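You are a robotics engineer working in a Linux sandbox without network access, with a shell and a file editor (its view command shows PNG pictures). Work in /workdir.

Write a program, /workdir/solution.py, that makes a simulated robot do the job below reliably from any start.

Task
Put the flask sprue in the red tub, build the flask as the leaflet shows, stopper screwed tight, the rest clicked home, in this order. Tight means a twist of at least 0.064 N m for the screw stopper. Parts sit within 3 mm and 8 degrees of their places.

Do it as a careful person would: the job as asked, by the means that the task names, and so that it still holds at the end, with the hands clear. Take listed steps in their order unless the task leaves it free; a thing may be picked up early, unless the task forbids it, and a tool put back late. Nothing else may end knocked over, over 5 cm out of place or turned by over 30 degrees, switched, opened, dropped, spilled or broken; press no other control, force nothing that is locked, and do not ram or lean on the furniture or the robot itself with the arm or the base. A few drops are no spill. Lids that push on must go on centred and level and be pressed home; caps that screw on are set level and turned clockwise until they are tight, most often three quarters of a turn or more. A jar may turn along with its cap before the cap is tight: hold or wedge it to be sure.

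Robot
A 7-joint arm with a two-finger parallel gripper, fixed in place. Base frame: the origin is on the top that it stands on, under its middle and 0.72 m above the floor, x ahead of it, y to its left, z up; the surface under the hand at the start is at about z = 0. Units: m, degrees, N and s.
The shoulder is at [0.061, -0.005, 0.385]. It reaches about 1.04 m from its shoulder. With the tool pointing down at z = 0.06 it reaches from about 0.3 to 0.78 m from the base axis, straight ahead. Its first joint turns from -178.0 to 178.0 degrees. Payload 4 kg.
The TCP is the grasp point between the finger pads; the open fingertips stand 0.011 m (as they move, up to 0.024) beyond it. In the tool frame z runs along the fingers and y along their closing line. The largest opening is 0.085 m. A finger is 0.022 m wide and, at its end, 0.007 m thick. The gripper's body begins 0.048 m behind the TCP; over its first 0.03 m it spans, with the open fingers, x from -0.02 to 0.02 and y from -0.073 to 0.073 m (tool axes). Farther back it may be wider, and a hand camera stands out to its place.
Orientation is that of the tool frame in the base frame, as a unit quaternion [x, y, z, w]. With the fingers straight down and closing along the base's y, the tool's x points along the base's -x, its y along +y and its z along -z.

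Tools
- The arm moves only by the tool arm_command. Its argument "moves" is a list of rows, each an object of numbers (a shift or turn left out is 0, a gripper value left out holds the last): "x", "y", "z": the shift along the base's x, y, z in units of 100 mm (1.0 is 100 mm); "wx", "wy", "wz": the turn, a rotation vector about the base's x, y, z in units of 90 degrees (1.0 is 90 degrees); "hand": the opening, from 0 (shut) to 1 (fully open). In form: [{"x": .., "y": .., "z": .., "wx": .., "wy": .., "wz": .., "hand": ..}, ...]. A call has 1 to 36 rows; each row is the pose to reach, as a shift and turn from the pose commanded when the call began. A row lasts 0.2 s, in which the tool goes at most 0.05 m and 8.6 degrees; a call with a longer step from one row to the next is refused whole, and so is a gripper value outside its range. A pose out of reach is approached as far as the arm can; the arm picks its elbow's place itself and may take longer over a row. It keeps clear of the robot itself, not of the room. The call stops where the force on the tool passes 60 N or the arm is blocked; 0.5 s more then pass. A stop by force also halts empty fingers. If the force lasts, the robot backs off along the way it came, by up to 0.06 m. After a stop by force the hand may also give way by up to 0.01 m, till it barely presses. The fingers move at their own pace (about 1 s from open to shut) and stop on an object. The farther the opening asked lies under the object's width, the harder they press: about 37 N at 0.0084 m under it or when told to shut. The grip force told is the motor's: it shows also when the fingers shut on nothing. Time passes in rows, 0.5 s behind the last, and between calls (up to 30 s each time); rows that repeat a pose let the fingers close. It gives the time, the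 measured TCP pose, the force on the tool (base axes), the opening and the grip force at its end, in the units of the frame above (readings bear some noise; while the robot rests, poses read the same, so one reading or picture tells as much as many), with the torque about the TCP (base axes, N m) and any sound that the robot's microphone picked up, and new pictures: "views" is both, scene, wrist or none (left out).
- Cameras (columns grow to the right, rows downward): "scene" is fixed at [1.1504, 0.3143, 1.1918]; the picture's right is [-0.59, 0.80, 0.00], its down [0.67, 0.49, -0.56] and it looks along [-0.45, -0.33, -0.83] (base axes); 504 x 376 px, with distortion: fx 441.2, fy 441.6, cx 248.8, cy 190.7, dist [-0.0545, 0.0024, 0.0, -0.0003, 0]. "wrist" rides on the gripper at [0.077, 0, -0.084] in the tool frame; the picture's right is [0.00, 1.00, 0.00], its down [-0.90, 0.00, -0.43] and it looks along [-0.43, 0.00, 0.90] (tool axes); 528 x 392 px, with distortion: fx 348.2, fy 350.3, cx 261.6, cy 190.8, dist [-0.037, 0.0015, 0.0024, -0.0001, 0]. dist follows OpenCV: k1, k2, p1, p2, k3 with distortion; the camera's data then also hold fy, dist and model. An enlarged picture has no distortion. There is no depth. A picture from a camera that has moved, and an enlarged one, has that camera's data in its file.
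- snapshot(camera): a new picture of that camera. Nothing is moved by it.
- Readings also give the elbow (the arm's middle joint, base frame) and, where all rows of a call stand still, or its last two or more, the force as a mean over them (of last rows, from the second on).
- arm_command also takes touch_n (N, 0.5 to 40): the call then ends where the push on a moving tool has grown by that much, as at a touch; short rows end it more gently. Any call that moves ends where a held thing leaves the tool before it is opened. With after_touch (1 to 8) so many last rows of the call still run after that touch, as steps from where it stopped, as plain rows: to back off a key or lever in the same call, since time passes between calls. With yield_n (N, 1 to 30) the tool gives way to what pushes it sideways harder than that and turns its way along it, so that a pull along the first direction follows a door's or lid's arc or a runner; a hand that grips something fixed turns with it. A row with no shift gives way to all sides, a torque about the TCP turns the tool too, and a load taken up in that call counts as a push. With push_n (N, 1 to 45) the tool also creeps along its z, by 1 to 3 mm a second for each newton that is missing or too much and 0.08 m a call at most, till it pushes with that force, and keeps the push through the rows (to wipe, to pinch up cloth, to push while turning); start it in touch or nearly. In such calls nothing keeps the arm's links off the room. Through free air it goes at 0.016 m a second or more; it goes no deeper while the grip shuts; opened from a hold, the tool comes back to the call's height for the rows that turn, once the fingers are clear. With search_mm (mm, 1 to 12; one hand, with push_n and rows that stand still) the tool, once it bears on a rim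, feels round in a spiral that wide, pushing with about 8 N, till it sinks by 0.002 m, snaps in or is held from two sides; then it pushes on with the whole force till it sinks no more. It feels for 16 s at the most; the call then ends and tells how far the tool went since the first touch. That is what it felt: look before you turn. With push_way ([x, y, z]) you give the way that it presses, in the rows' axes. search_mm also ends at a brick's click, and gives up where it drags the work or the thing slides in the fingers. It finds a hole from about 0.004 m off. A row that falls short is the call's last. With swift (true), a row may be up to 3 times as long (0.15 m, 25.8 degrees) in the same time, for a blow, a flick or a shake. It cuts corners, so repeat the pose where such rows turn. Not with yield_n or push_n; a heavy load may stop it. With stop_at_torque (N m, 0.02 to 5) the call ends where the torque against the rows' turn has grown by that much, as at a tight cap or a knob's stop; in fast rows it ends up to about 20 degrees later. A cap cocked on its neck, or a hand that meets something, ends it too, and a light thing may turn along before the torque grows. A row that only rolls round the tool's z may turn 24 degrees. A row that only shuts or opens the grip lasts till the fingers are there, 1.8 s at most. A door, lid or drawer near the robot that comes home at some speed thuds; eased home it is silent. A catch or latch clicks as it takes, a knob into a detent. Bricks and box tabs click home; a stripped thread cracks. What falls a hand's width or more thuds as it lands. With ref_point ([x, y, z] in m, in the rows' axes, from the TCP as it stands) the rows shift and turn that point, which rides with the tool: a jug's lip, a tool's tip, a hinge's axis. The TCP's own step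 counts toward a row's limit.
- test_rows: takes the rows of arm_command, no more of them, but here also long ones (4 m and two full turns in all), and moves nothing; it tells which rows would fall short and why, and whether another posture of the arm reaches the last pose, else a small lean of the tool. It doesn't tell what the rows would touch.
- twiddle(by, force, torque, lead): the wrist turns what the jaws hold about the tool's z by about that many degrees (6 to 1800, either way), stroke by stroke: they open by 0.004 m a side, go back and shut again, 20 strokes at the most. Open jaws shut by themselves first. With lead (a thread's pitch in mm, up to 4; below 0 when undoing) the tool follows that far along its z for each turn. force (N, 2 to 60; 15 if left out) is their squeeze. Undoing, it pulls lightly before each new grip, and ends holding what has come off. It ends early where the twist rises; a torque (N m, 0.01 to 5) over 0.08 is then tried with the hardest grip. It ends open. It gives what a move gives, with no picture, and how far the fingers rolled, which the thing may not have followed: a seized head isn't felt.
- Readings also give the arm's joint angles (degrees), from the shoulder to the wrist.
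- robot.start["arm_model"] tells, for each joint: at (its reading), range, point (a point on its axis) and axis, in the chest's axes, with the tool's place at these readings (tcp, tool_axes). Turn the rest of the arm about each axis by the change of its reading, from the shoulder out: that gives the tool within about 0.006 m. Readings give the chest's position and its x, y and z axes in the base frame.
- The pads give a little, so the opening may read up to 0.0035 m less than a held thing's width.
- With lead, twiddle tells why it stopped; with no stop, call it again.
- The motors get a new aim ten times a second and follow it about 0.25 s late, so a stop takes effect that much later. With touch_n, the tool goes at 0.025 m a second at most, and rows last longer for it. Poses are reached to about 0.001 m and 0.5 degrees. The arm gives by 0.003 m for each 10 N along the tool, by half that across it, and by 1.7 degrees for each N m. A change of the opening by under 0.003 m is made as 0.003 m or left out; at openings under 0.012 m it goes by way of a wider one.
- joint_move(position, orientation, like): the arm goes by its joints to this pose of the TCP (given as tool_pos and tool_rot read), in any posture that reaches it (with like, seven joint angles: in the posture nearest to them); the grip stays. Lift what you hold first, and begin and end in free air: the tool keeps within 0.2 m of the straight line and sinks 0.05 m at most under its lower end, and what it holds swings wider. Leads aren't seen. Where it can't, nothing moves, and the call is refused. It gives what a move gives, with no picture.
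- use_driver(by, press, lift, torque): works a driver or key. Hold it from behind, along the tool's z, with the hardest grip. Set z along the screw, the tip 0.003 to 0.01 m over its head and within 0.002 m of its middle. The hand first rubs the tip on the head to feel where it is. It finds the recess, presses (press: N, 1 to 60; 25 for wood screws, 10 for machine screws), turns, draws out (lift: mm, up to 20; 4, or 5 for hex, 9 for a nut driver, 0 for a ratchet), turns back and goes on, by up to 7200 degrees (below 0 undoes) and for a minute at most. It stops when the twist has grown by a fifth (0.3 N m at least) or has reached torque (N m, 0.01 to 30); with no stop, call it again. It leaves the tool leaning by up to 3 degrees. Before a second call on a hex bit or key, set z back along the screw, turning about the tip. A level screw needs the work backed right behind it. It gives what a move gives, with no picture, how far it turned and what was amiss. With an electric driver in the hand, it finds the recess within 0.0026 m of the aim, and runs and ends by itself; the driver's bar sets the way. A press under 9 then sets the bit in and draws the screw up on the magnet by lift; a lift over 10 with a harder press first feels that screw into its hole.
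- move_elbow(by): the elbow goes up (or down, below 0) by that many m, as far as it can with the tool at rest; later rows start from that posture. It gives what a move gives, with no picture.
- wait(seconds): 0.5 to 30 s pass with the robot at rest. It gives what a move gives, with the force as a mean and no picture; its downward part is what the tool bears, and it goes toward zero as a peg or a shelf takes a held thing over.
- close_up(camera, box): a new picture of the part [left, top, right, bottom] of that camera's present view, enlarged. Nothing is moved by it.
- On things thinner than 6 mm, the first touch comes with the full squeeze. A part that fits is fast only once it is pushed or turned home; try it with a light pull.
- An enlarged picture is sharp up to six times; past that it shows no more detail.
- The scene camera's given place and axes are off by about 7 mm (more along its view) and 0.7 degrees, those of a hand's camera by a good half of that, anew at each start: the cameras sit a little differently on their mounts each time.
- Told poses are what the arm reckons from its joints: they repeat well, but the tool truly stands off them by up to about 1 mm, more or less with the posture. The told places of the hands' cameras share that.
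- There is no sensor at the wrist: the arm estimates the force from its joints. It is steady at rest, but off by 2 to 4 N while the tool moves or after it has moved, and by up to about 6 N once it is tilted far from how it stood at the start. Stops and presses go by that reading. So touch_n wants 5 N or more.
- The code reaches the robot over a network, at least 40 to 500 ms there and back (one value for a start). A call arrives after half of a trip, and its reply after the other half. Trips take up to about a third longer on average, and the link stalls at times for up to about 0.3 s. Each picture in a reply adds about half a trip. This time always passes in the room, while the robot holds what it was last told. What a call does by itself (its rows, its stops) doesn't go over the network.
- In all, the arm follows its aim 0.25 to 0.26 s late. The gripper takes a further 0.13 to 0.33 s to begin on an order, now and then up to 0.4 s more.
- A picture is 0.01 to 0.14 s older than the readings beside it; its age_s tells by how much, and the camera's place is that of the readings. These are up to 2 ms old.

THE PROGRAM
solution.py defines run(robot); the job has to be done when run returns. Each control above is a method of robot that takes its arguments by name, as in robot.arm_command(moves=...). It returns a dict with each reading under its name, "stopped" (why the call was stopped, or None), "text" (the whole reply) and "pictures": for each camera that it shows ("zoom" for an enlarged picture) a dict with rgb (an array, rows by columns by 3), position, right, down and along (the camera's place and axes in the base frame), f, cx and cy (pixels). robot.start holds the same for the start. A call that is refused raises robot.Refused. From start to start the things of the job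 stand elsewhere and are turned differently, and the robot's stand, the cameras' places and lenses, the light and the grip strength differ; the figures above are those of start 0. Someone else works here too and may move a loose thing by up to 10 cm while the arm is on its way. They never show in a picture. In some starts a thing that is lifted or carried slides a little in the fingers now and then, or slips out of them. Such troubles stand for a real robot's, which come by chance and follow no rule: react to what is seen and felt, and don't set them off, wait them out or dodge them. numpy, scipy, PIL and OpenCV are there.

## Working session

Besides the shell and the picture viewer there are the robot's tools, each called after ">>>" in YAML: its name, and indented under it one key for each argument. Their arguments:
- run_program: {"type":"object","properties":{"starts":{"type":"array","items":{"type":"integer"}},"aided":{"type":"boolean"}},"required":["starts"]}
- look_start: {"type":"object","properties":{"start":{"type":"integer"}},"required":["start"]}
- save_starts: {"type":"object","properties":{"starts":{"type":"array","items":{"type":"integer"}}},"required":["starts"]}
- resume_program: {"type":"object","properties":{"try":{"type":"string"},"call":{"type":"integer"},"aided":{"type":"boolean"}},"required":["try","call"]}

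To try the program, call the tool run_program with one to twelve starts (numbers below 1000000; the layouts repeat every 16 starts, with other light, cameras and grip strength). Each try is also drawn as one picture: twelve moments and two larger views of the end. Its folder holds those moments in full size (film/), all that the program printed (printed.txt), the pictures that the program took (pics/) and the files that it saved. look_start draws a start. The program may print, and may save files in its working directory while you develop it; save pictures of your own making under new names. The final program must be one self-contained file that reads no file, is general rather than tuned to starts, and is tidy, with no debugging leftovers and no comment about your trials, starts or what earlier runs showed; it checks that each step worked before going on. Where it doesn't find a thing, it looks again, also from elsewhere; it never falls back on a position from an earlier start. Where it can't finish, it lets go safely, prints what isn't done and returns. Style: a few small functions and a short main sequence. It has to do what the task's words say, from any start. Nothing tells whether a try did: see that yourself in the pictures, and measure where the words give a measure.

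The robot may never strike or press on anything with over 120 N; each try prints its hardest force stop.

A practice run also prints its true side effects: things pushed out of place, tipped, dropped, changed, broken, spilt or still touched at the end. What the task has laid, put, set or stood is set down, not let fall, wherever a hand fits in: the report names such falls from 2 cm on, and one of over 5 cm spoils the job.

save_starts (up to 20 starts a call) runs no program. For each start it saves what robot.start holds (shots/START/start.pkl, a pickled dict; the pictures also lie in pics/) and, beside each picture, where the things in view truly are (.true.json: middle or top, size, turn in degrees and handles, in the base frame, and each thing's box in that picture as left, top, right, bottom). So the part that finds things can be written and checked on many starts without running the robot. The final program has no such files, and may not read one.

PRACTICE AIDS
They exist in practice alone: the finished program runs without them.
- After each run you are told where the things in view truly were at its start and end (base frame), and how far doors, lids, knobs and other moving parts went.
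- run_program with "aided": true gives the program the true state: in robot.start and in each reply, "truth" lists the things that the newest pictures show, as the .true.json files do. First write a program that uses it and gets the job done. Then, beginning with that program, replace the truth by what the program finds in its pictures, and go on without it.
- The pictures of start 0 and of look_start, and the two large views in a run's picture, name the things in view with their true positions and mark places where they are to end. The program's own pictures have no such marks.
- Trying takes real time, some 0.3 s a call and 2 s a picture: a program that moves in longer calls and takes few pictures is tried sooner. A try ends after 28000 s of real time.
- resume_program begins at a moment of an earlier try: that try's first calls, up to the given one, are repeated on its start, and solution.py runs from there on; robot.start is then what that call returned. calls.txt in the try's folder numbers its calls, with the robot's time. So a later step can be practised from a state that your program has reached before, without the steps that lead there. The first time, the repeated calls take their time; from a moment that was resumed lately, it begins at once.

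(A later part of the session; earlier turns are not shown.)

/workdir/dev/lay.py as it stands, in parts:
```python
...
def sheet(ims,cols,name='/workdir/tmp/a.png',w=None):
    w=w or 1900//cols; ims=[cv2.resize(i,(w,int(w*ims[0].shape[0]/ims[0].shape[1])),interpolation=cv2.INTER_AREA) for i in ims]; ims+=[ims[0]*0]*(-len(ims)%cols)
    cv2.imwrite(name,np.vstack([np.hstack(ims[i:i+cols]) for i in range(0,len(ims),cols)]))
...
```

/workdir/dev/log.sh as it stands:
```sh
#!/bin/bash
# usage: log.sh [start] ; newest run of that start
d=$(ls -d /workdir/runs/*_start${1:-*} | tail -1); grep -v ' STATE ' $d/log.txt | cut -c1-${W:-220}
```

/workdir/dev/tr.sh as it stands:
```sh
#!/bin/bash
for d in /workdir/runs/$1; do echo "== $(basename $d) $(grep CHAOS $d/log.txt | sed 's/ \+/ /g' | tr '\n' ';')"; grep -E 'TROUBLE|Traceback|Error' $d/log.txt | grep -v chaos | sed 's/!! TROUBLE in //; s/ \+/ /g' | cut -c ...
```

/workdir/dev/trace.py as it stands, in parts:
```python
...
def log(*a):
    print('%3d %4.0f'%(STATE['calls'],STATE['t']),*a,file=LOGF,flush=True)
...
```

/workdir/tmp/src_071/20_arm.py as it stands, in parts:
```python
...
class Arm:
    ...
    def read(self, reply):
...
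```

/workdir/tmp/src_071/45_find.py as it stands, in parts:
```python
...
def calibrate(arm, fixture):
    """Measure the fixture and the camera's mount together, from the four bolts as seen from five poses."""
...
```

>>> run_program:
  starts: [124,125,126,127,128,129,130,131,132,133,134,135]
  aided: true

```text
start 124: the program ran to its end; ended at 1474 s after 846 calls; force stops 0; side effects: none; picture: runs/071_start124/film.png
truly, at the start (base frame, m): flask sprue middle [0.322, 0.45, 0.048], turned 151.0 degrees; red tub top [0.126, 0.234, 0.004], turned 139.0 degrees; flask foot middle [0.281, 0.606, 0.01], turned -128.0 degrees; liner cushion middle [0.494, 0.514, 0.01], turned -51.0 degrees; steel liner middle [0.455, 0.632, 0.085], turned 34.0 degrees; rubber collar middle [0.495, 0.77, 0.005], turned -33.0 degrees; tea strainer middle [0.538, 0.565, 0.019], turned -99.0 degrees; stopper spring middle [0.315, 0.522, 0.01], turned -107.0 degrees; inner cup middle [0.176, 0.437, 0.015], turned -130.0 degrees; small flask shell middle [0.251, 0.354, 0.04], turned 151.0 degrees; neck gasket middle [0.407, 0.364, 0.004], turned -76.0 degrees; screw stopper middle [0.241, 0.491, 0.013], turned -64.0 degrees; pouring button middle [0.1, 0.476, 0.008], turned 39.0 degrees; flask cup middle [0.037, 0.343, 0.026], turned -155.0 degrees; leaflet middle [0.582, 0.311, 0.133], turned -130.0 degrees
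truly, at the end (base frame, m): flask sprue middle [0.141, 0.249, 0.036], turned 72.0 degrees; red tub top [0.126, 0.234, 0.004], turned 139.0 degrees; flask foot middle [0.382, 0.467, 0.016], turned -147.0 degrees; small flask shell middle [0.37, 0.454, 0.112], turned -132.0 degrees; flask cup middle [0.382, 0.467, 0.219], turned 175.0 degrees; leaflet middle [0.582, 0.311, 0.133], turned -130.0 degrees

start 125: the program ran to its end; ended at 1438 s after 760 calls; force stops 0; side effects: none; picture: runs/071_start125/film.png
truly, at the start (base frame, m): flask sprue middle [0.402, -0.177, 0.216], turned 165.0 degrees; red tub top [0.231, -0.195, 0.004], turned 180.0 degrees; flask foot middle [0.594, 0.056, 0.01], turned 74.0 degrees; liner cushion middle [0.466, -0.024, 0.01], turned 95.0 degrees; steel liner middle [0.905, -0.34, 0.085], turned 174.0 degrees; rubber collar middle [0.771, -0.139, 0.005], turned -66.0 degrees; tea strainer middle [0.943, -0.014, 0.019], turned 125.0 degrees; stopper spring middle [0.172, -0.03, 0.01], turned 23.0 degrees; inner cup middle [0.303, 0.047, 0.015], turned -159.0 degrees; small flask shell middle [0.385, -0.173, 0.098], turned 165.0 degrees; neck gasket middle [0.524, -0.219, 0.004], turned 52.0 degrees; screw stopper middle [0.691, -0.058, 0.013], turned -33.0 degrees; pouring button middle [0.545, -0.057, 0.008], turned -121.0 degrees; flask cup middle [0.362, -0.041, 0.026], turned -175.0 degrees; leaflet middle [0.588, -0.375, 0.133], turned -178.0 degrees; red tub middle [0.231, -0.195, 0.023], turned 180.0 degrees
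truly, at the end (base frame, m): flask sprue middle [0.229, -0.194, 0.036], turned 136.0 degrees; red tub top [0.231, -0.195, 0.004], turned 180.0 degrees; flask foot middle [0.593, -0.133, 0.021], turned 56.0 degrees; liner cushion middle [0.593, -0.134, 0.025], turned 77.0 degrees; steel liner middle [0.719, -0.185, 0.048], turned -85.0 degrees; stopper spring middle [0.172, -0.03, 0.01], turned 23.0 degrees; inner cup middle [0.303, 0.047, 0.015], turned -159.0 degrees; small flask shell middle [0.731, -0.199, 0.068], turned -100.0 degrees; neck gasket middle [0.524, -0.219, 0.004], turned 52.0 degrees; screw stopper middle [0.691, -0.058, 0.013], turned -33.0 degrees; pouring button middle [0.545, -0.057, 0.008], turned -121.0 degrees; flask cup middle [0.362, -0.041, 0.026], turned -175.0 degrees
Not finished: the hand cannot get at the shell. Not built in: shell, gasket, stopper, spring, button, inner cup, cup.

start 126: the program ran to its end; ended at 1453 s after 740 calls; force stops 0; side effects: none; picture: runs/071_start126/film.png
truly, at the start (base frame, m): flask sprue middle [0.391, 0.331, 0.048], turned -175.0 degrees; red tub top [0.225, 0.253, 0.004], turned 176.0 degrees; flask foot middle [0.735, 0.391, 0.01], turned -123.0 degrees; liner cushion middle [0.557, 0.354, 0.01], turned 143.0 degrees; steel liner middle [0.892, 0.376, 0.085], turned 126.0 degrees; rubber collar middle [0.683, 0.159, 0.005], turned 163.0 degrees; tea strainer middle [0.704, 0.269, 0.019], turned -112.0 degrees; stopper spring middle [0.711, 0.485, 0.01], turned -89.0 degrees; inner cup middle [0.321, 0.394, 0.015], turned -62.0 degrees; small flask shell middle [0.386, 0.211, 0.04], turned -175.0 degrees; neck gasket middle [0.422, 0.37, 0.004], turned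 159.0 degrees; screw stopper middle [0.608, 0.447, 0.013], turned 52.0 degrees; pouring button middle [0.368, 0.458, 0.008], turned 91.0 degrees; flask cup middle [0.193, 0.423, 0.026], turned 81.0 degrees; red tub middle [0.225, 0.253, 0.023], turned 176.0 degrees
truly, at the end (base frame, m): flask sprue middle [0.223, 0.249, 0.036], turned 58.0 degrees; red tub top [0.225, 0.253, 0.004], turned 176.0 degrees; flask foot middle [0.601, 0.26, 0.016], turned 172.0 degrees; small flask shell middle [0.583, 0.261, 0.112], turned 176.0 degrees; flask cup middle [0.601, 0.26, 0.219], turned 37.0 degrees; leaflet middle [0.595, -0.005, 0.133], turned -179.0 degrees

start 127: the program ran to its end; ended at 1325 s after 767 calls; force stops 0; side effects: none; picture: runs/071_start127/film.png
truly, at the start (base frame, m): flask sprue middle [0.307, -0.114, 0.048], turned -119.0 degrees; red tub top [0.206, -0.231, 0.004], turned -176.0 degrees; flask foot middle [0.769, -0.037, 0.01], turned -8.0 degrees; liner cushion middle [0.455, -0.011, 0.01], turned 106.0 degrees; steel liner middle [0.739, -0.179, 0.085], turned -113.0 degrees; rubber collar middle [0.896, -0.012, 0.005], turned 172.0 degrees; tea strainer middle [0.894, 0.06, 0.019], turned 157.0 degrees; inner cup middle [0.438, 0.072, 0.015], turned 29.0 degrees; small flask shell middle [0.404, -0.185, 0.04], turned -119.0 degrees; neck gasket middle [0.575, -0.25, 0.004], turned -72.0 degrees; screw stopper middle [0.609, -0.013, 0.013], turned -62.0 degrees; pouring button middle [0.348, 0.019, 0.008], turned -138.0 degrees; flask cup middle [0.233, -0.037, 0.026], turned 177.0 degrees; red tub middle [0.206, -0.231, 0.023], turned -176.0 degrees; leaflet middle [0.65, -0.409, 0.133], turned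 177.0 degrees
truly, at the end (base frame, m): flask sprue middle [0.205, -0.232, 0.036], turned 118.0 degrees; red tub top [0.206, -0.231, 0.004], turned -176.0 degrees; flask foot middle [0.601, -0.14, 0.016], turned 69.0 degrees; small flask shell middle [0.583, -0.14, 0.112], turned -180.0 degrees; flask cup middle [0.601, -0.14, 0.219], turned -154.0 degrees; leaflet middle [0.65, -0.409, 0.133], turned 177.0 degrees

start 128: the program ran to its end; ended at 1518 s after 854 calls; force stops 0; side effects: none; picture: runs/071_start128/film.png
truly, at the start (base frame, m): flask sprue middle [0.507, -0.244, 0.048], turned 65.0 degrees; flask foot middle [0.717, 0.037, 0.01], turned -177.0 degrees; liner cushion middle [0.833, -0.027, 0.01], turned -122.0 degrees; steel liner middle [0.784, -0.129, 0.085], turned -139.0 degrees; rubber collar middle [0.932, -0.174, 0.005], turned -71.0 degrees; tea strainer middle [0.947, -0.012, 0.019], turned 34.0 degrees; stopper spring middle [0.376, 0.076, 0.01], turned 92.0 degrees; inner cup middle [0.527, -0.236, 0.015], turned 42.0 degrees; small flask shell middle [0.406, -0.18, 0.04], turned 65.0 degrees; neck gasket middle [0.431, 0.073, 0.004], turned -121.0 degrees; screw stopper middle [0.622, -0.044, 0.013], turned -175.0 degrees; pouring button middle [0.506, -0.024, 0.008], turned 57.0 degrees; flask cup middle [0.389, -0.042, 0.026], turned -74.0 degrees
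truly, at the end (base frame, m): flask sprue middle [0.209, -0.212, 0.036], turned -62.0 degrees; red tub top [0.209, -0.212, 0.004], turned -75.0 degrees; flask foot middle [0.601, -0.141, 0.016], turned 168.0 degrees; small flask shell middle [0.583, -0.14, 0.112], turned 179.0 degrees; flask cup middle [0.601, -0.141, 0.219], turned -89.0 degrees; leaflet middle [0.634, -0.417, 0.133], turned 178.0 degrees

start 129: the program ran to its end; ended at 1350 s after 766 calls; force stops 0; side effects: none; picture: runs/071_start129/film.png
truly, at the start (base frame, m): flask sprue middle [0.347, -0.108, 0.048], turned -145.0 degrees; flask foot middle [0.903, -0.003, 0.01], turned -88.0 degrees; liner cushion middle [0.761, -0.002, 0.01], turned -1.0 degrees; steel liner middle [0.74, -0.213, 0.085], turned -107.0 degrees; rubber collar middle [0.893, -0.218, 0.005], turned -14.0 degrees; tea strainer middle [0.564, 0.059, 0.019], turned -19.0 degrees; stopper spring middle [0.62, -0.008, 0.01], turned -136.0 degrees; inner cup middle [0.62, -0.245, 0.015], turned 115.0 degrees; small flask shell middle [0.403, -0.213, 0.04], turned -145.0 degrees; neck gasket middle [0.551, -0.034, 0.004], turned -22.0 degrees; screw stopper middle [0.496, 0.063, 0.013], turned 20.0 degrees; pouring button middle [0.42, -0.006, 0.008], turned -74.0 degrees; flask cup middle [0.342, 0.0, 0.026], turned -84.0 degrees
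truly, at the end (base frame, m): flask foot middle [0.601, -0.139, 0.016], turned -44.0 degrees; small flask shell middle [0.583, -0.139, 0.112], turned 180.0 degrees; flask cup middle [0.601, -0.139, 0.219], turned -98.0 degrees; leaflet middle [0.537, -0.4, 0.133], turned 177.0 degrees

start 130: the program ran to its end; ended at 1419 s after 800 calls; force stops 0; side effects: none; picture: runs/071_start130/film.png
truly, at the start (base frame, m): flask sprue middle [0.402, 0.233, 0.048], turned 86.0 degrees; flask foot middle [0.696, 0.41, 0.01], turned -130.0 degrees; liner cushion middle [0.855, 0.263, 0.01], turned 67.0 degrees; steel liner middle [0.685, 0.201, 0.085], turned 163.0 degrees; rubber collar middle [0.85, 0.395, 0.005], turned -7.0 degrees; tea strainer middle [0.545, 0.429, 0.019], turned 93.0 degrees; stopper spring middle [0.414, 0.192, 0.01], turned 80.0 degrees; inner cup middle [0.466, 0.382, 0.015], turned -161.0 degrees; small flask shell middle [0.285, 0.256, 0.04], turned 86.0 degrees; neck gasket middle [0.208, 0.433, 0.004], turned -173.0 degrees; screw stopper middle [0.231, 0.36, 0.013], turned -25.0 degrees; pouring button middle [0.479, 0.474, 0.008], turned 164.0 degrees; flask cup middle [0.37, 0.36, 0.026], turned -97.0 degrees; red tub middle [0.086, 0.329, 0.023], turned -155.0 degrees
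truly, at the end (base frame, m): flask sprue middle [0.085, 0.326, 0.036], turned 90.0 degrees; flask foot middle [0.5, 0.261, 0.016], turned -69.0 degrees; small flask shell middle [0.483, 0.261, 0.112], turned 178.0 degrees; flask cup middle [0.5, 0.261, 0.219], turned -116.0 degrees; leaflet middle [0.53, 0.015, 0.133], turned 180.0 degrees

start 131: the program ran to its end; ended at 1473 s after 734 calls; force stops 0; side effects: none; picture: runs/071_start131/film.png
truly, at the start (base frame, m): flask sprue middle [0.315, 0.23, 0.216], turned 165.0 degrees; red tub top [0.122, 0.333, 0.004], turned -172.0 degrees; flask foot middle [0.889, 0.233, 0.01], turned -28.0 degrees; liner cushion middle [0.612, 0.166, 0.01], turned -38.0 degrees; steel liner middle [0.665, 0.277, 0.085], turned 26.0 degrees; rubber collar middle [0.761, 0.139, 0.005], turned 116.0 degrees; tea strainer middle [0.752, 0.385, 0.019], turned -53.0 degrees; inner cup middle [0.425, 0.472, 0.015], turned 139.0 degrees; small flask shell middle [0.298, 0.234, 0.098], turned 165.0 degrees; neck gasket middle [0.2, 0.507, 0.004], turned 56.0 degrees; screw stopper middle [0.091, 0.483, 0.013], turned 146.0 degrees; pouring button middle [0.41, 0.163, 0.008], turned -16.0 degrees; flask cup middle [0.269, 0.387, 0.026], turned 94.0 degrees; leaflet middle [0.453, 0.011, 0.133], turned -178.0 degrees
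truly, at the end (base frame, m): flask sprue middle [0.121, 0.329, 0.036], turned -105.0 degrees; red tub top [0.122, 0.333, 0.004], turned -172.0 degrees; flask foot middle [0.501, 0.26, 0.016], turned -37.0 degrees; small flask shell middle [0.483, 0.26, 0.112], turned 179.0 degrees; flask cup middle [0.501, 0.26, 0.22], turned 64.0 degrees; leaflet middle [0.453, 0.011, 0.133], turned -178.0 degrees

start 132: the program ran to its end; ended at 1107 s after 625 calls; force stops 0; side effects: none; picture: runs/071_start132/film.png
truly, at the start (base frame, m): flask sprue middle [0.587, -0.184, 0.048], turned 83.0 degrees; red tub top [0.212, -0.25, 0.004], turned 163.0 degrees; flask foot middle [0.733, 0.021, 0.01], turned -83.0 degrees; liner cushion middle [0.574, 0.036, 0.01], turned 175.0 degrees; steel liner middle [0.834, -0.166, 0.085], turned -107.0 degrees; rubber collar middle [0.938, 0.003, 0.005], turned -118.0 degrees; tea strainer middle [0.721, -0.154, 0.019], turned -46.0 degrees; inner cup middle [0.337, -0.089, 0.015], turned 167.0 degrees; small flask shell middle [0.472, -0.154, 0.04], turned 83.0 degrees; neck gasket middle [0.351, -0.002, 0.004], turned 174.0 degrees; screw stopper middle [0.449, -0.005, 0.013], turned 155.0 degrees; pouring button middle [0.267, -0.127, 0.008], turned 62.0 degrees; flask cup middle [0.162, -0.096, 0.026], turned -33.0 degrees
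truly, at the end (base frame, m): flask sprue middle [0.211, -0.249, 0.036], turned -60.0 degrees; red tub top [0.212, -0.25, 0.004], turned 163.0 degrees; flask foot middle [0.6, -0.141, 0.016], turned -90.0 degrees; steel liner middle [0.6, -0.14, 0.107], turned -111.0 degrees; rubber collar middle [0.599, -0.14, 0.183], turned -135.0 degrees; tea strainer middle [0.686, -0.188, 0.017], turned -47.0 degrees; stopper spring middle [0.323, -0.16, 0.01], turned 94.0 degrees; inner cup middle [0.337, -0.089, 0.015], turned 167.0 degrees; small flask shell middle [0.412, -0.2, 0.098], turned -60.0 degrees; neck gasket middle [0.351, -0.002, 0.004], turned 174.0 degrees; screw stopper middle [0.449, -0.005, 0.013], turned 155.0 degrees; pouring button middle [0.267, -0.127, 0.008], turned 62.0 degrees; flask cup middle [0.162, -0.096, 0.026], turned -33.0 degrees; leaflet middle [0.533, -0.407, 0.133], turned -180.0 degrees
Not finished: the hand cannot get at the strainer. Not built in: strainer, shell, gasket, stopper, spring, button, inner cup, cup.

start 133: the program ran to its end; ended at 1621 s after 936 calls; force stops 0; side effects: none; picture: runs/071_start133/film.png
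truly, at the start (base frame, m): flask sprue middle [0.438, -0.198, 0.048], turned -20.0 degrees; red tub top [0.717, -0.096, 0.004], turned -178.0 degrees; flask foot middle [0.196, -0.291, 0.01], turned 131.0 degrees; liner cushion middle [0.086, -0.156, 0.01], turned -134.0 degrees; steel liner middle [0.202, -0.044, 0.085], turned -32.0 degrees; rubber collar middle [0.014, -0.242, 0.005], turned -103.0 degrees; tea strainer middle [0.055, -0.327, 0.019], turned -20.0 degrees; stopper spring middle [0.379, -0.321, 0.01], turned 143.0 degrees; inner cup middle [0.534, -0.252, 0.015], turned -26.0 degrees; small flask shell middle [0.494, -0.093, 0.04], turned -20.0 degrees; neck gasket middle [0.312, -0.291, 0.004], turned 29.0 degrees; screw stopper middle [0.745, -0.271, 0.013], turned 119.0 degrees; pouring button middle [0.592, -0.053, 0.008], turned 19.0 degrees; flask cup middle [0.629, -0.298, 0.026], turned 113.0 degrees; leaflet middle [0.389, 0.15, 0.133], turned 3.0 degrees; red tub middle [0.717, -0.096, 0.023], turned -178.0 degrees
truly, at the end (base frame, m): flask sprue middle [0.715, -0.094, 0.036], turned -122.0 degrees; red tub top [0.718, -0.096, 0.004], turned -178.0 degrees; flask foot middle [0.351, -0.11, 0.016], turned 178.0 degrees; small flask shell middle [0.368, -0.11, 0.112], turned 0.0 degrees; flask cup middle [0.351, -0.11, 0.219], turned 127.0 degrees; leaflet middle [0.389, 0.15, 0.133], turned 3.0 degrees

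start 134: the program ran to its end; ended at 1351 s after 787 calls; force stops 0; side effects: none; picture: runs/071_start134/film.png
truly, at the start (base frame, m): flask sprue middle [0.415, -0.195, 0.216], turned 153.0 degrees; red tub top [0.221, -0.203, 0.004], turned -159.0 degrees; flask foot middle [0.795, 0.014, 0.01], turned -160.0 degrees; liner cushion middle [0.743, -0.242, 0.01], turned -44.0 degrees; steel liner middle [0.753, -0.136, 0.085], turned 143.0 degrees; rubber collar middle [0.982, -0.031, 0.005], turned -163.0 degrees; tea strainer middle [0.998, -0.171, 0.019], turned -11.0 degrees; inner cup middle [0.44, 0.005, 0.015], turned 80.0 degrees; small flask shell middle [0.4, -0.187, 0.098], turned 153.0 degrees; neck gasket middle [0.556, 0.017, 0.004], turned -48.0 degrees; screw stopper middle [0.304, -0.042, 0.013], turned 43.0 degrees; pouring button middle [0.496, -0.056, 0.008], turned 176.0 degrees; flask cup middle [0.207, -0.056, 0.026], turned -8.0 degrees
truly, at the end (base frame, m): flask sprue middle [0.221, -0.2, 0.036], turned 124.0 degrees; red tub top [0.221, -0.203, 0.004], turned -159.0 degrees; flask foot middle [0.601, -0.14, 0.016], turned -70.0 degrees; small flask shell middle [0.583, -0.14, 0.112], turned 178.0 degrees; flask cup middle [0.601, -0.14, 0.219], turned -83.0 degrees; leaflet middle [0.65, -0.406, 0.133], turned -175.0 degrees

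start 135: the program ran to its end; ended at 1546 s after 845 calls; force stops 0; side effects: none; picture: runs/071_start135/film.png
truly, at the start (base frame, m): flask sprue middle [0.364, -0.095, 0.048], turned -152.0 degrees; red tub top [0.211, -0.209, 0.004], turned -175.0 degrees; flask foot middle [0.777, 0.014, 0.01], turned -40.0 degrees; liner cushion middle [0.566, 0.047, 0.01], turned 14.0 degrees; steel liner middle [0.82, -0.117, 0.085], turned -8.0 degrees; rubber collar middle [0.988, -0.089, 0.005], turned -29.0 degrees; tea strainer middle [0.895, 0.029, 0.019], turned -36.0 degrees; stopper spring middle [0.572, -0.01, 0.01], turned 64.0 degrees; inner cup middle [0.464, 0.074, 0.015], turned 106.0 degrees; small flask shell middle [0.406, -0.207, 0.04], turned -152.0 degrees; neck gasket middle [0.719, -0.221, 0.004], turned 163.0 degrees; screw stopper middle [0.492, -0.031, 0.013], turned 161.0 degrees; pouring button middle [0.426, -0.015, 0.008], turned 140.0 degrees; flask cup middle [0.237, -0.039, 0.026], turned -95.0 degrees
truly, at the end (base frame, m): flask sprue middle [0.209, -0.21, 0.036], turned -62.0 degrees; red tub top [0.211, -0.209, 0.004], turned -175.0 degrees; flask foot middle [0.601, -0.14, 0.016], turned -89.0 degrees; small flask shell middle [0.583, -0.139, 0.112], turned 179.0 degrees; flask cup middle [0.6, -0.14, 0.219], turned -81.0 degrees; leaflet middle [0.636, -0.403, 0.133], turned -179.0 degrees
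```

```bash
cd /workdir
dev/tr.sh '071_*'; echo; W=200 dev/log.sh 125 | sed -n '/add_part shell/,$p' | head -50
```

```text
== 071_start124 
274 436 locate : the collar is not where it was w20.8 sq0
== 071_start125 
139 276 measure_shell : the shell is not where it was w85.3 sq0
516 1006 measure_part : the shell is not on the flask w84.9 sq0
566 1086 stage : the hand cannot get at the shell w84.9 sq0
== 071_start126 
== 071_start127 
== 071_start128 
== 071_start129 
== 071_start130 
708 1280 locate : the cup is not where it was w85.3 sq0
== 071_start131 
== 071_start132 
288 529 put_down : the arm was stopped on its way: the held thing left the tool; the commanded pose is now the
395 704 pick_up : the strainer is not held w32.8 sq0
452 800 stage : the hand cannot get at the strainer w84.8 sq0
== 071_start133 
309 505 put_down : the arm was stopped on its way: the held thing left the tool; the commanded pose is now the
467 748 set_on : the arm was stopped on its way: stopped in row 5: the held thing left the tool; the commanded
== 071_start134 
== 071_start135 
145 252 locate : the foot is not where it was w14.9 sq0

466  894 add_part shell
475  914       fit#34 shell moved (0.9 0.4 0.0) sharp 0.16
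475  914    find_handle [, ] (402.7 -176.4 0.0)y164 -> [165.7, 0.3118] |   TRUE(403.0 -177.2 0.5) y166.0 t0
475  914    measure_shell 0.195 -> None | (402.7 -176.4 0.0)y166  TRUE(403.0 -177.2 0.5) y166.0 t0
475  914 pick_up shell 240 0
480  928       fit#35 shell moved (0.1 0.3 0.0) sharp 0.19
480  928    locate shell (402.7 -176.4 0.0)y166 -> (402.8 -176.0 0.0)y166 |   TRUE(403.0 -177.2 0.5) y166.0 t0
484  934       fit#36 shell moved (0.0 -0.1 0.0) sharp 0.21
484  934    locate shell (402.8 -176.0 0.0)y166 -> (402.8 -176.2 0.0)y166 |   TRUE(403.0 -177.2 0.5) y166.0 t0
491  946       fit#37 shell moved (-0.1 0.5 0.3) sharp 0.21
491  946       fit#38 shell moved (-0.1 0.6 0.3) sharp 0.21
491  946    measure_hold -> None |  (597.8 -140.0 207.3)y-180 w50.8 sq44 TRUE(597.5 -140.7 207.5) y-179.0 t0
494  951    ~SLIDE shell arm_command by(tool) (5.5 34.0 151.9) by(base) (31.1 -12.1 -152.1) tilt 0 15 z125 w40.3 sq0
494  951       arm  (600.0 -139.8 388.6) F [-0.8, -0.1, 0.3] w40.3 heard: thud stopped in row 7: the held thing left the tool; the commanded pose is now the measured one
494  951    set_on shell (599.4 -139.9 14.0)y180 -> None |  (599.0 -138.7 179.9)y-180 w40.3 sq0 TRUE(630.4 -150.2 27.5) y-174.0 t15
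495  952    ~SLIDE shell arm_command by(tool) (18.3 126.1 56.1) by(base) (118.0 -47.0 -57.0) tilt 15 96 z68 w66.0 sq0
495  952       arm  (600.0 -139.8 388.6) F [-0.9, -0.1, 0.4] w66.0 heard: thud
496  954    let_go -> None | (599.0 -138.7 179.9)y-180  TRUE(731.0 -199.0 68.0) y-100.0 t96
502  976       arm {'push_n': 26.0} (598.5 -139.2 181.5) F [-0.9, -1.1, 0.6] w41.8
503  978       arm {'push_n': 36.4} (598.1 -138.7 133.3) F [-0.4, -0.1, 0.0] w41.8
504  981       arm {'push_n': 42.0} (598.4 -139.2 86.2) F [-0.7, -0.1, 0.2] w41.8
506  984    press shell -> None |   TRUE(731.0 -199.0 68.0) y-100.0 t96
516 1006       fit#39 shell moved (2.9 1.5 -6.3) sharp 0.04
516 1006 !! TROUBLE in measure_part : the shell is not on the flask w84.9 sq0
516 1006 recover
518 1009 survey
566 1086    found#13 10 views; shell(643.9 -152.2 48.0)y-23t90.0s1.02
566 1086 add_part shell
566 1086 stage shell
566 1086 !! TROUBLE in stage : the hand cannot get at the shell w84.9 sq0
566 1086 recover
568 1104 survey
616 1178    found#14 10 views; shell(643.5 -152.5 48.0)y-23t90.0s1.02
616 1178 add_part shell
616 1178 stage shell
616 1178 !! TROUBLE in stage : the hand cannot get at the shell w84.9 sq0
616 1178 recover
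618 1196 survey
668 1274    found#15 10 views; shell(643.4 -152.0 48.0)y-23t90.0s1.01 button MISSING
687 1321    found#16 14 views; shell(643.4 -152.1 48.0)y-23t90.0s1.01
687 1321 add_part shell
687 1321 stage shell
687 1321 !! TROUBLE in stage : the hand cannot get at the shell w84.9 sq0
687 1321 recover
689 1340 survey
738 1417    found#17 10 views; shell(644.0 -152.1 48.0)y-23t90.0s1.03
738 1417 add_part shell
738 1417 stage shell
738 1417 !! TROUBLE in stage : the hand cannot get at the shell w84.9 sq0
738 1417 recover
```

```bash
cd /workdir && W=200 dev/log.sh 132 | sed -n '/add_part strainer/,$p' | grep -v 'fit#' | head -40
```

```text
383  685 add_part strainer
383  685 pick_up strainer 345 0
388  695    locate strainer (721.2 -153.8 0.0)y0 -> (720.9 -153.5 0.0)y0 |   TRUE(721.0 -154.0 0.5) y-46.0 t0
392  699    locate strainer (720.9 -153.5 0.0)y0 -> (721.1 -153.2 0.0)y0 |   TRUE(721.0 -154.0 0.5) y-46.0 t0
395  704       arm  (721.5 -152.9 76.4) F [0.5, 1.1, -1.0] w32.8 stopped in row 4: the held thing left the tool; the commanded pose is now the measured one
395  704 !! TROUBLE in pick_up : the strainer is not held w32.8 sq0
395  704 recover
397  707 survey
445  770    found#9 10 views; strainer(698.0 -176.7 14.2)y-136t81.0s1.09 shell(403.9 -185.1 0.0)y61s0.89
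445  770    find_handle [, , , ] (403.9 -185.1 0.0)y61 -> [-60.95, 1.679] |   TRUE(403.2 -184.8 0.5) y-60.0 t0
451  800    found#10 1 views; strainer(698.7 -175.3 14.2)y-136t81.0s1.42
452  800    found#11 1 views; strainer(698.6 -175.4 14.2)y-135t81.0s1.72
452  800    look_for strainer -> None | (698.6 -175.4 14.2)y-135t81.0  TRUE(686.0 -188.0 17.0) y-47.0 t81
452  800 add_part strainer
452  800 stage strainer
452  800 !! TROUBLE in stage : the hand cannot get at the strainer w84.8 sq0
452  800 recover
454  806 survey
502  869    found#12 10 views; strainer(698.0 -176.8 14.2)y-136t81.0s1.05 shell(404.4 -185.9 0.0)y61s0.85
502  869    find_handle [, , , ] (404.4 -185.9 0.0)y61 -> [-60.98, 1.567] |   TRUE(403.2 -184.8 0.5) y-60.0 t0
508  901    found#13 1 views; strainer(698.6 -175.1 14.2)y-136t81.0s1.42
509  901    found#14 1 views; strainer(698.6 -175.3 14.2)y-136t81.0s1.72
509  901    look_for strainer -> None | (698.6 -175.3 14.2)y-136t81.0  TRUE(686.0 -188.0 17.0) y-47.0 t81
509  901 add_part strainer
509  901 stage strainer
509  901 !! TROUBLE in stage : the hand cannot get at the strainer w84.8 sq0
509  901 recover
511  907 survey
559  970    found#15 10 views; strainer(698.3 -175.9 14.2)y-136t81.0s1.06 shell(404.0 -185.6 0.0)y61s0.90
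559  970    find_handle [, , , ] (404.0 -185.6 0.0)y61 -> [-60.9, 1.404] |   TRUE(403.2 -184.8 0.5) y-60.0 t0
564 1000    found#16 1 views; strainer(698.4 -175.2 14.2)y-136t81.0s1.41
565 1000    found#17 1 views; strainer(698.5 -175.5 14.2)y-136t81.0s1.71
565 1000    look_for strainer -> None | (698.5 -175.5 14.2)y-136t81.0  TRUE(686.0 -188.0 17.0) y-47.0 t81
565 1000 add_part strainer
565 1000 stage strainer
565 1000 !! TROUBLE in stage : the hand cannot get at the strainer w84.8 sq0
565 1000 recover
567 1007 survey
615 1069    found#18 10 views; strainer(697.7 -176.4 14.2)y-135t81.0s1.07 shell(405.9 -186.2 0.0)y61s0.90
615 1069    find_handle [, , , ] (405.9 -186.2 0.0)y61 -> [-62.06, 1.427] |   TRUE(403.2 -184.8 0.5) y-60.0 t0
```

```bash
cd /workdir && python - <<'E'
import glob,re,os
n=0
for d in sorted(glob.glob('runs/0[4-7]*_start*')):
    f=d+'/log.txt'
    if not os.path.exists(f): continue
    L=[l for l in open(f) if ' STATE ' not in l]; T=''.join(L)
    if 'CHAOS' in T or 'FORCED' in T or 'remove_sprue' not in T or 'add_part foot' not in T or not L[0].split()[2].startswith('survey'): continue
    n+=1; ev=[]; last=None
    for i,l in enumerate(L):
        w=l.split()
        if len(w)>3 and w[2] in('pick_up',): last=(w[3],float(w[1]),i)
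        if len(w)>2 and w[2]=='pry_sprue': last=('sprue',float(w[1]),i)
        if 'locate' in l and last: last=(last[0],float(w[1]),i)
        if ('left the tool' in l and 'TROUBLE' not in l) :
            nxt=next((x for x in L[i:i+6] if 'TROUBLE' in x or 'set_on' in x),'').split()
            ev.append('%s+%.0fs@%s'%(last[0],float(w[1])-last[1],(nxt[5] if 'TROUBLE' in nxt else 'set_on') if nxt else '?'))
    p=open(d+'/printed.txt').read().strip()[:60]
    if ev or p: print(d[5:],ev,p)
print(n)
E
```

```text
041_start13 [] Refused: row 8 steps farther than a row can; nothing moved
042_start13 [] <run_path>.Trouble: the shell is not where it was
043_start1 ['gasket+17s@?'] 
043_start5 ['gasket+6s@set_on'] 
053_start1013 ['collar+9s@put_down', 'cup+12s@set_on'] Not finished: the hand cannot get at the cup. Not built in: 
053_start53 [] The cup is down on its seat, but no click was heard.
066_start102 ['foot+12s@set_on'] Not finished: the foot is not on the flask. Not built in: fo
066_start103 ['stopper+6s@pick_up'] 
066_start105 ['liner+6s@set_on'] 
066_start106 ['shell+14s@put_down', 'cushion+9s@set_on'] 
066_start110 ['liner+4s@pick_up'] 
068_start112 [] Not finished: the hand cannot get at the spring. Not built i
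068_start114 ['foot+7s@set_on', 'shell+5s@set_on'] Not finished: the hand cannot get at the shell. Not built in
068_start115 ['gasket+32s@?'] 
068_start116 ['gasket+31s@?'] Not finished: the hand cannot get at the spring. Not built i
068_start118 ['gasket+33s@?'] 
071_start125 ['shell+17s@set_on'] Not finished: the hand cannot get at the shell. Not built in
071_start132 ['collar+10s@put_down', 'strainer+5s@pick_up'] Not finished: the hand cannot get at the strainer. Not built
071_start133 ['collar+7s@put_down', 'shell+6s@set_on'] 
55
```

```bash
cd /workdir && cat tmp/mc.py tmp/st.py; cat tmp/chaos.py | head -50
```

```text
# Monte Carlo: a part falls on the way; can the planner get it back?
exec(open('/workdir/tmp/st.py').read())
from multiprocessing import Pool
import collections,copy
cv2.setNumThreads(1)
LOG=[]
def pick_up(arm,bench,name,yaw,lean):
    part=PARTS[name]; pose=grip_pose(part,bench.things[name],yaw,lean); r=room(*pose,part.opening,obstacles(bench.things,but=[name]))
    arm.hold=bench.things.pop(name).seen_from(*pose); arm.holding=name; LOG.append(f"{name}[{lean:.0f},{r*1e3:.0f}]")
def put_down(arm,bench,place):
    bench.things[arm.holding]=place; arm.holding=None
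class A: pass
def measure_shell(*a): pass
RUNS=['068_start%d'%k for k in range(112,124)]+['066_start%d'%k for k in range(108,112)]
def states(run):
    out={}
    for i,l in enumerate([l for l in open(f'/workdir/runs/{run}/log.txt') if ' STATE ' in l]):
        out.setdefault(l[l.index('STATE')+6:l.index('{')].strip(),i)
    return out
def case(name,seed):
    rng=np.random.default_rng(seed); run=RUNS[seed%16]; S=states(run); part=PARTS[name]
    key='' if name=='sprue' else name
    if key not in S or name=='sprue' and 'foot' not in S: return None
    b=state(run,S['foot' if name=='sprue' else key]); th=b.things
    if name=='sprue': b.sprue='loose'; a,z=th['shell'].at,th['tub'].at
    elif name not in th: return None
    else: a,z=th.pop(name).at,th['fixture'].at
    for _ in range(200):
        spot=(a+(z-a)*np.clip(rng.uniform(-.3,1.1),0,1)+rng.normal(0,.05,3))*[1,1,0]
        tilt=90 if part.height>.06 else rng.choice(part.rests)
        t=resting(part,spot,Thing(spot,rng.uniform(0,360),tilt,61).axes)
        own=np.array(columns(name,t)); ob=obstacles(th)
        if name=='shell': own=own[:16]
        if (np.linalg.norm(own[:,None,:2]-ob[:,:2],axis=2)-own[:,2:3]-ob[:,2]).min()>-.003 and inside(b.table,spot)>.01 and not (spot[0]<.11 and -.12<spot[1]<.2): break
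    else: return None
    th[name]=t; return b,run
def one(a):
    name,seed=a; c=case(name,seed)
    if not c: return None
    b,run=c; t=b.things[name]; LOG.clear()
    try:
        if name=='sprue': pick_up(A(),b,name,*make_room(A(),b,name)[0][1:])
        else: fetch(A(),b,name,*([Thing(b.things['fixture'].at+.014*UP,b.handle_yaw())] if name=='shell' else []))
        return name,seed,'ok',len(LOG)
    except Trouble as e: return name,seed,str(e),len(LOG)
if __name__=='__main__':
    N=int(sys.argv[1]); names=sys.argv[2:] or list(PARTS)
    R=[r for r in Pool(2).imap(one,[(n,s) for n in names for s in range(N)]) if r]
    for n in names:
        r=[x for x in R if x[0]==n]; bad=[x for x in r if x[2]!='ok']
        print(n,len(r),'bad',len(bad),dict(collections.Counter(x[2] for x in bad)),[x[1] for x in bad][:14],'mean picks %.1f'%np.mean([x[3] for x in r]))
# load STATE n (default last) of a run into bench
exec(open('/workdir/dev/lay.py').read())
exec(open('/workdir/src/50_handle.py').read())
def state(run,n=-1):
    l=[l for l in open(f'/workdir/runs/{run}/log.txt') if ' STATE ' in l][n]
    d=eval(l[l.index('{'):]); b=Bench.__new__(Bench); b.built=d['built']; b.table=np.float32(d['table']); b.things={n:Thing(a,axes=np.array(x)) for n,(a,x) in d['things'].items()}; vars(b).update(d['extra']); return b
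CHAOS={'on':None,'n':0}
_sw=Arm.swing
def sw(self,goal):
    if CHAOS['on'] is None:
        k=int(self.lens['rgb'].astype(int).sum())%12
        CHAOS['on']=[['sprue'],['sprue'],['sprue'],['sprue'],['spring'],['button'],['strainer'],['stopper'],['inner cup'],['gasket'],['liner'],['sprue']][k]; log('CHAOS',CHAOS['on'])
    r=_sw(self,goal)
    if self.holding in CHAOS['on']:
        CHAOS['n']+=1
        if CHAOS['n']==2:
            CHAOS['on']=[]; a=self.asked; self.grip(self.opening+0.01); self.grip(a); log('CHAOS drop',self.holding,mm(self.position)); self.stopped='chaos'; return False
    return r
Arm.swing=sw
```

```bash
cd /workdir && python - <<'E'
exec(open('/workdir/dev/lay.py').read())
f=sorted(glob.glob('/workdir/runs/071_start125/film/*.png')); print(f)
z=sorted(glob.glob('/workdir/runs/071_start125/pics/*_zoom.png'))
z2=sorted(glob.glob('/workdir/runs/071_start132/pics/*_zoom.png'))
sheet([cv2.imread(x) for x in (z[-10],z[-9],z[-6],z2[-3],z2[-2],z2[-1])],3,w=560)
E
```

```text
['/workdir/runs/071_start125/film/00_0s.png', '/workdir/runs/071_start125/film/01_49s.png', '/workdir/runs/071_start125/film/02_86s.png', '/workdir/runs/071_start125/film/03_150s.png', '/workdir/runs/071_start125/film/04_214s.png', '/workdir/runs/071_start125/film/05_341s.png', '/workdir/runs/071_start125/film/06_492s.png', '/workdir/runs/071_start125/film/07_714s.png', '/workdir/runs/071_start125/film/08_835s.png', '/workdir/runs/071_start125/film/09_1029s.png', '/workdir/runs/071_start125/film/10_1203s.png', '/workdir/runs/071_start125/film/11_1438s.png']
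```

View /workdir/tmp/a.png

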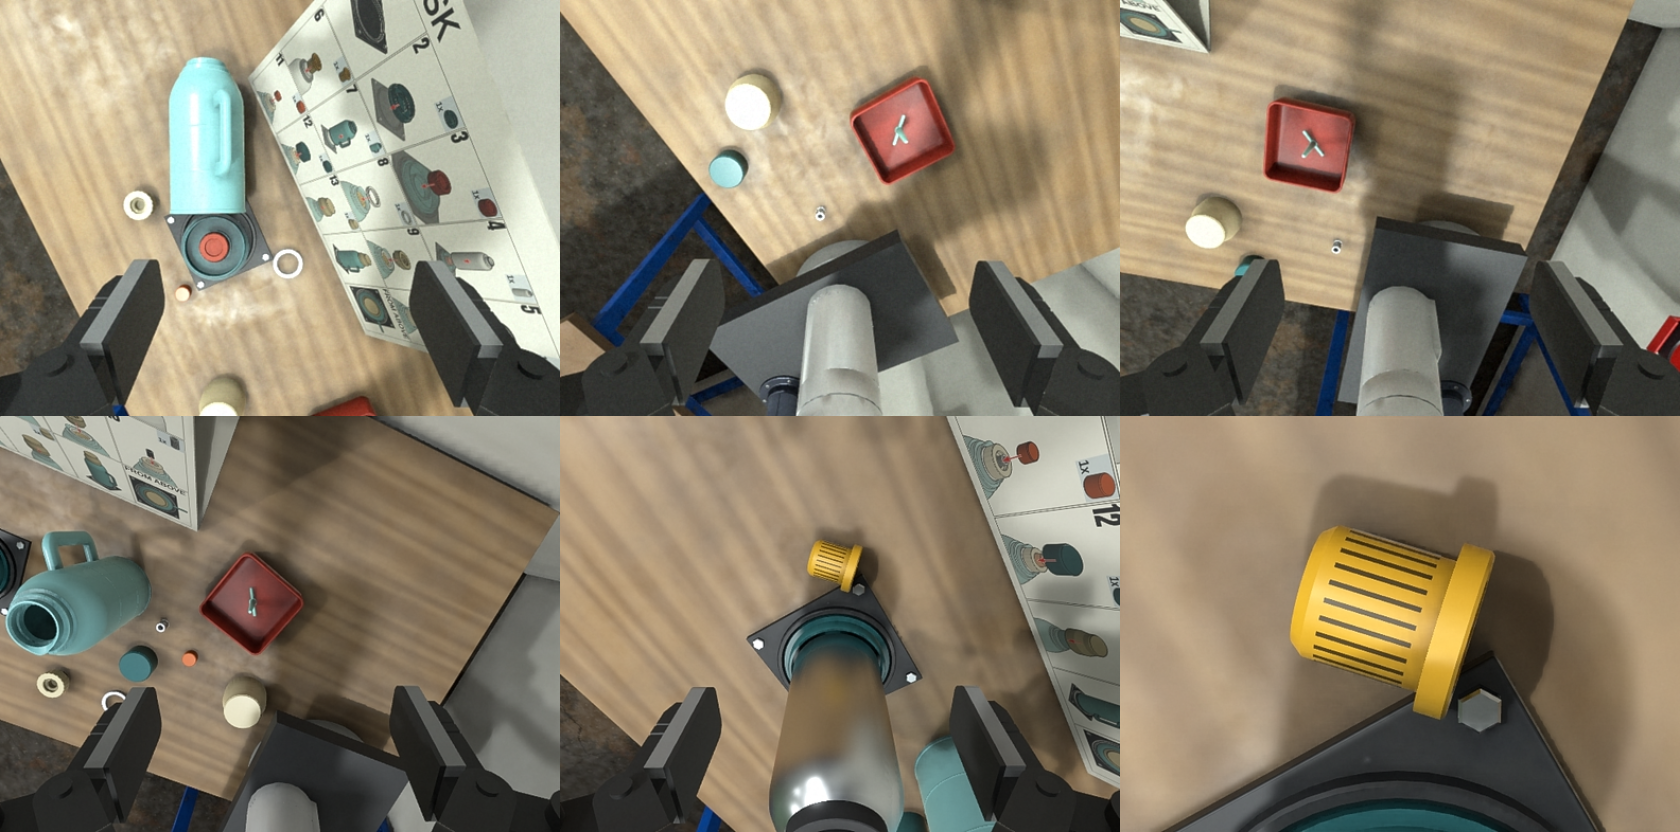

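```bash
cd /workdir && (timeout 570 python tmp/mc.py 64 cushion liner strainer stopper spring button "inner cup" cup sprue shell > tmp/mc_before.txt; cat tmp/mc_before.txt)
```

```text
cushion 64 bad 3 {'the hand cannot get at the cushion': 3} [40, 43, 54] mean picks 1.9
liner 64 bad 15 {'the hand cannot get at the liner': 15} [1, 8, 10, 12, 17, 23, 29, 40, 44, 45, 47, 54, 55, 58] mean picks 1.5
strainer 64 bad 4 {'the hand cannot get at the strainer': 4} [4, 6, 32, 44] mean picks 2.1
stopper 60 bad 3 {'the hand cannot get at the stopper': 3} [27, 32, 41] mean picks 2.1
spring 60 bad 3 {'the hand cannot get at the spring': 3} [14, 28, 41] mean picks 1.8
button 52 bad 4 {'the hand cannot get at the button': 4} [6, 10, 19, 37] mean picks 1.9
inner cup 52 bad 3 {'the hand cannot get at the inner cup': 3} [33, 41, 43] mean picks 1.9
cup 52 bad 0 {} [] mean picks 2.2
sprue 64 bad 34 {'the hand cannot get at the sprue': 19, 'there is no free place for the shell': 15} [0, 2, 3, 4, 6, 7, 8, 9, 12, 13, 14, 18, 20, 25] mean picks 0.7
shell 64 bad 4 {'the hand cannot get at the shell': 4} [2, 10, 26, 46] mean picks 1.9
```

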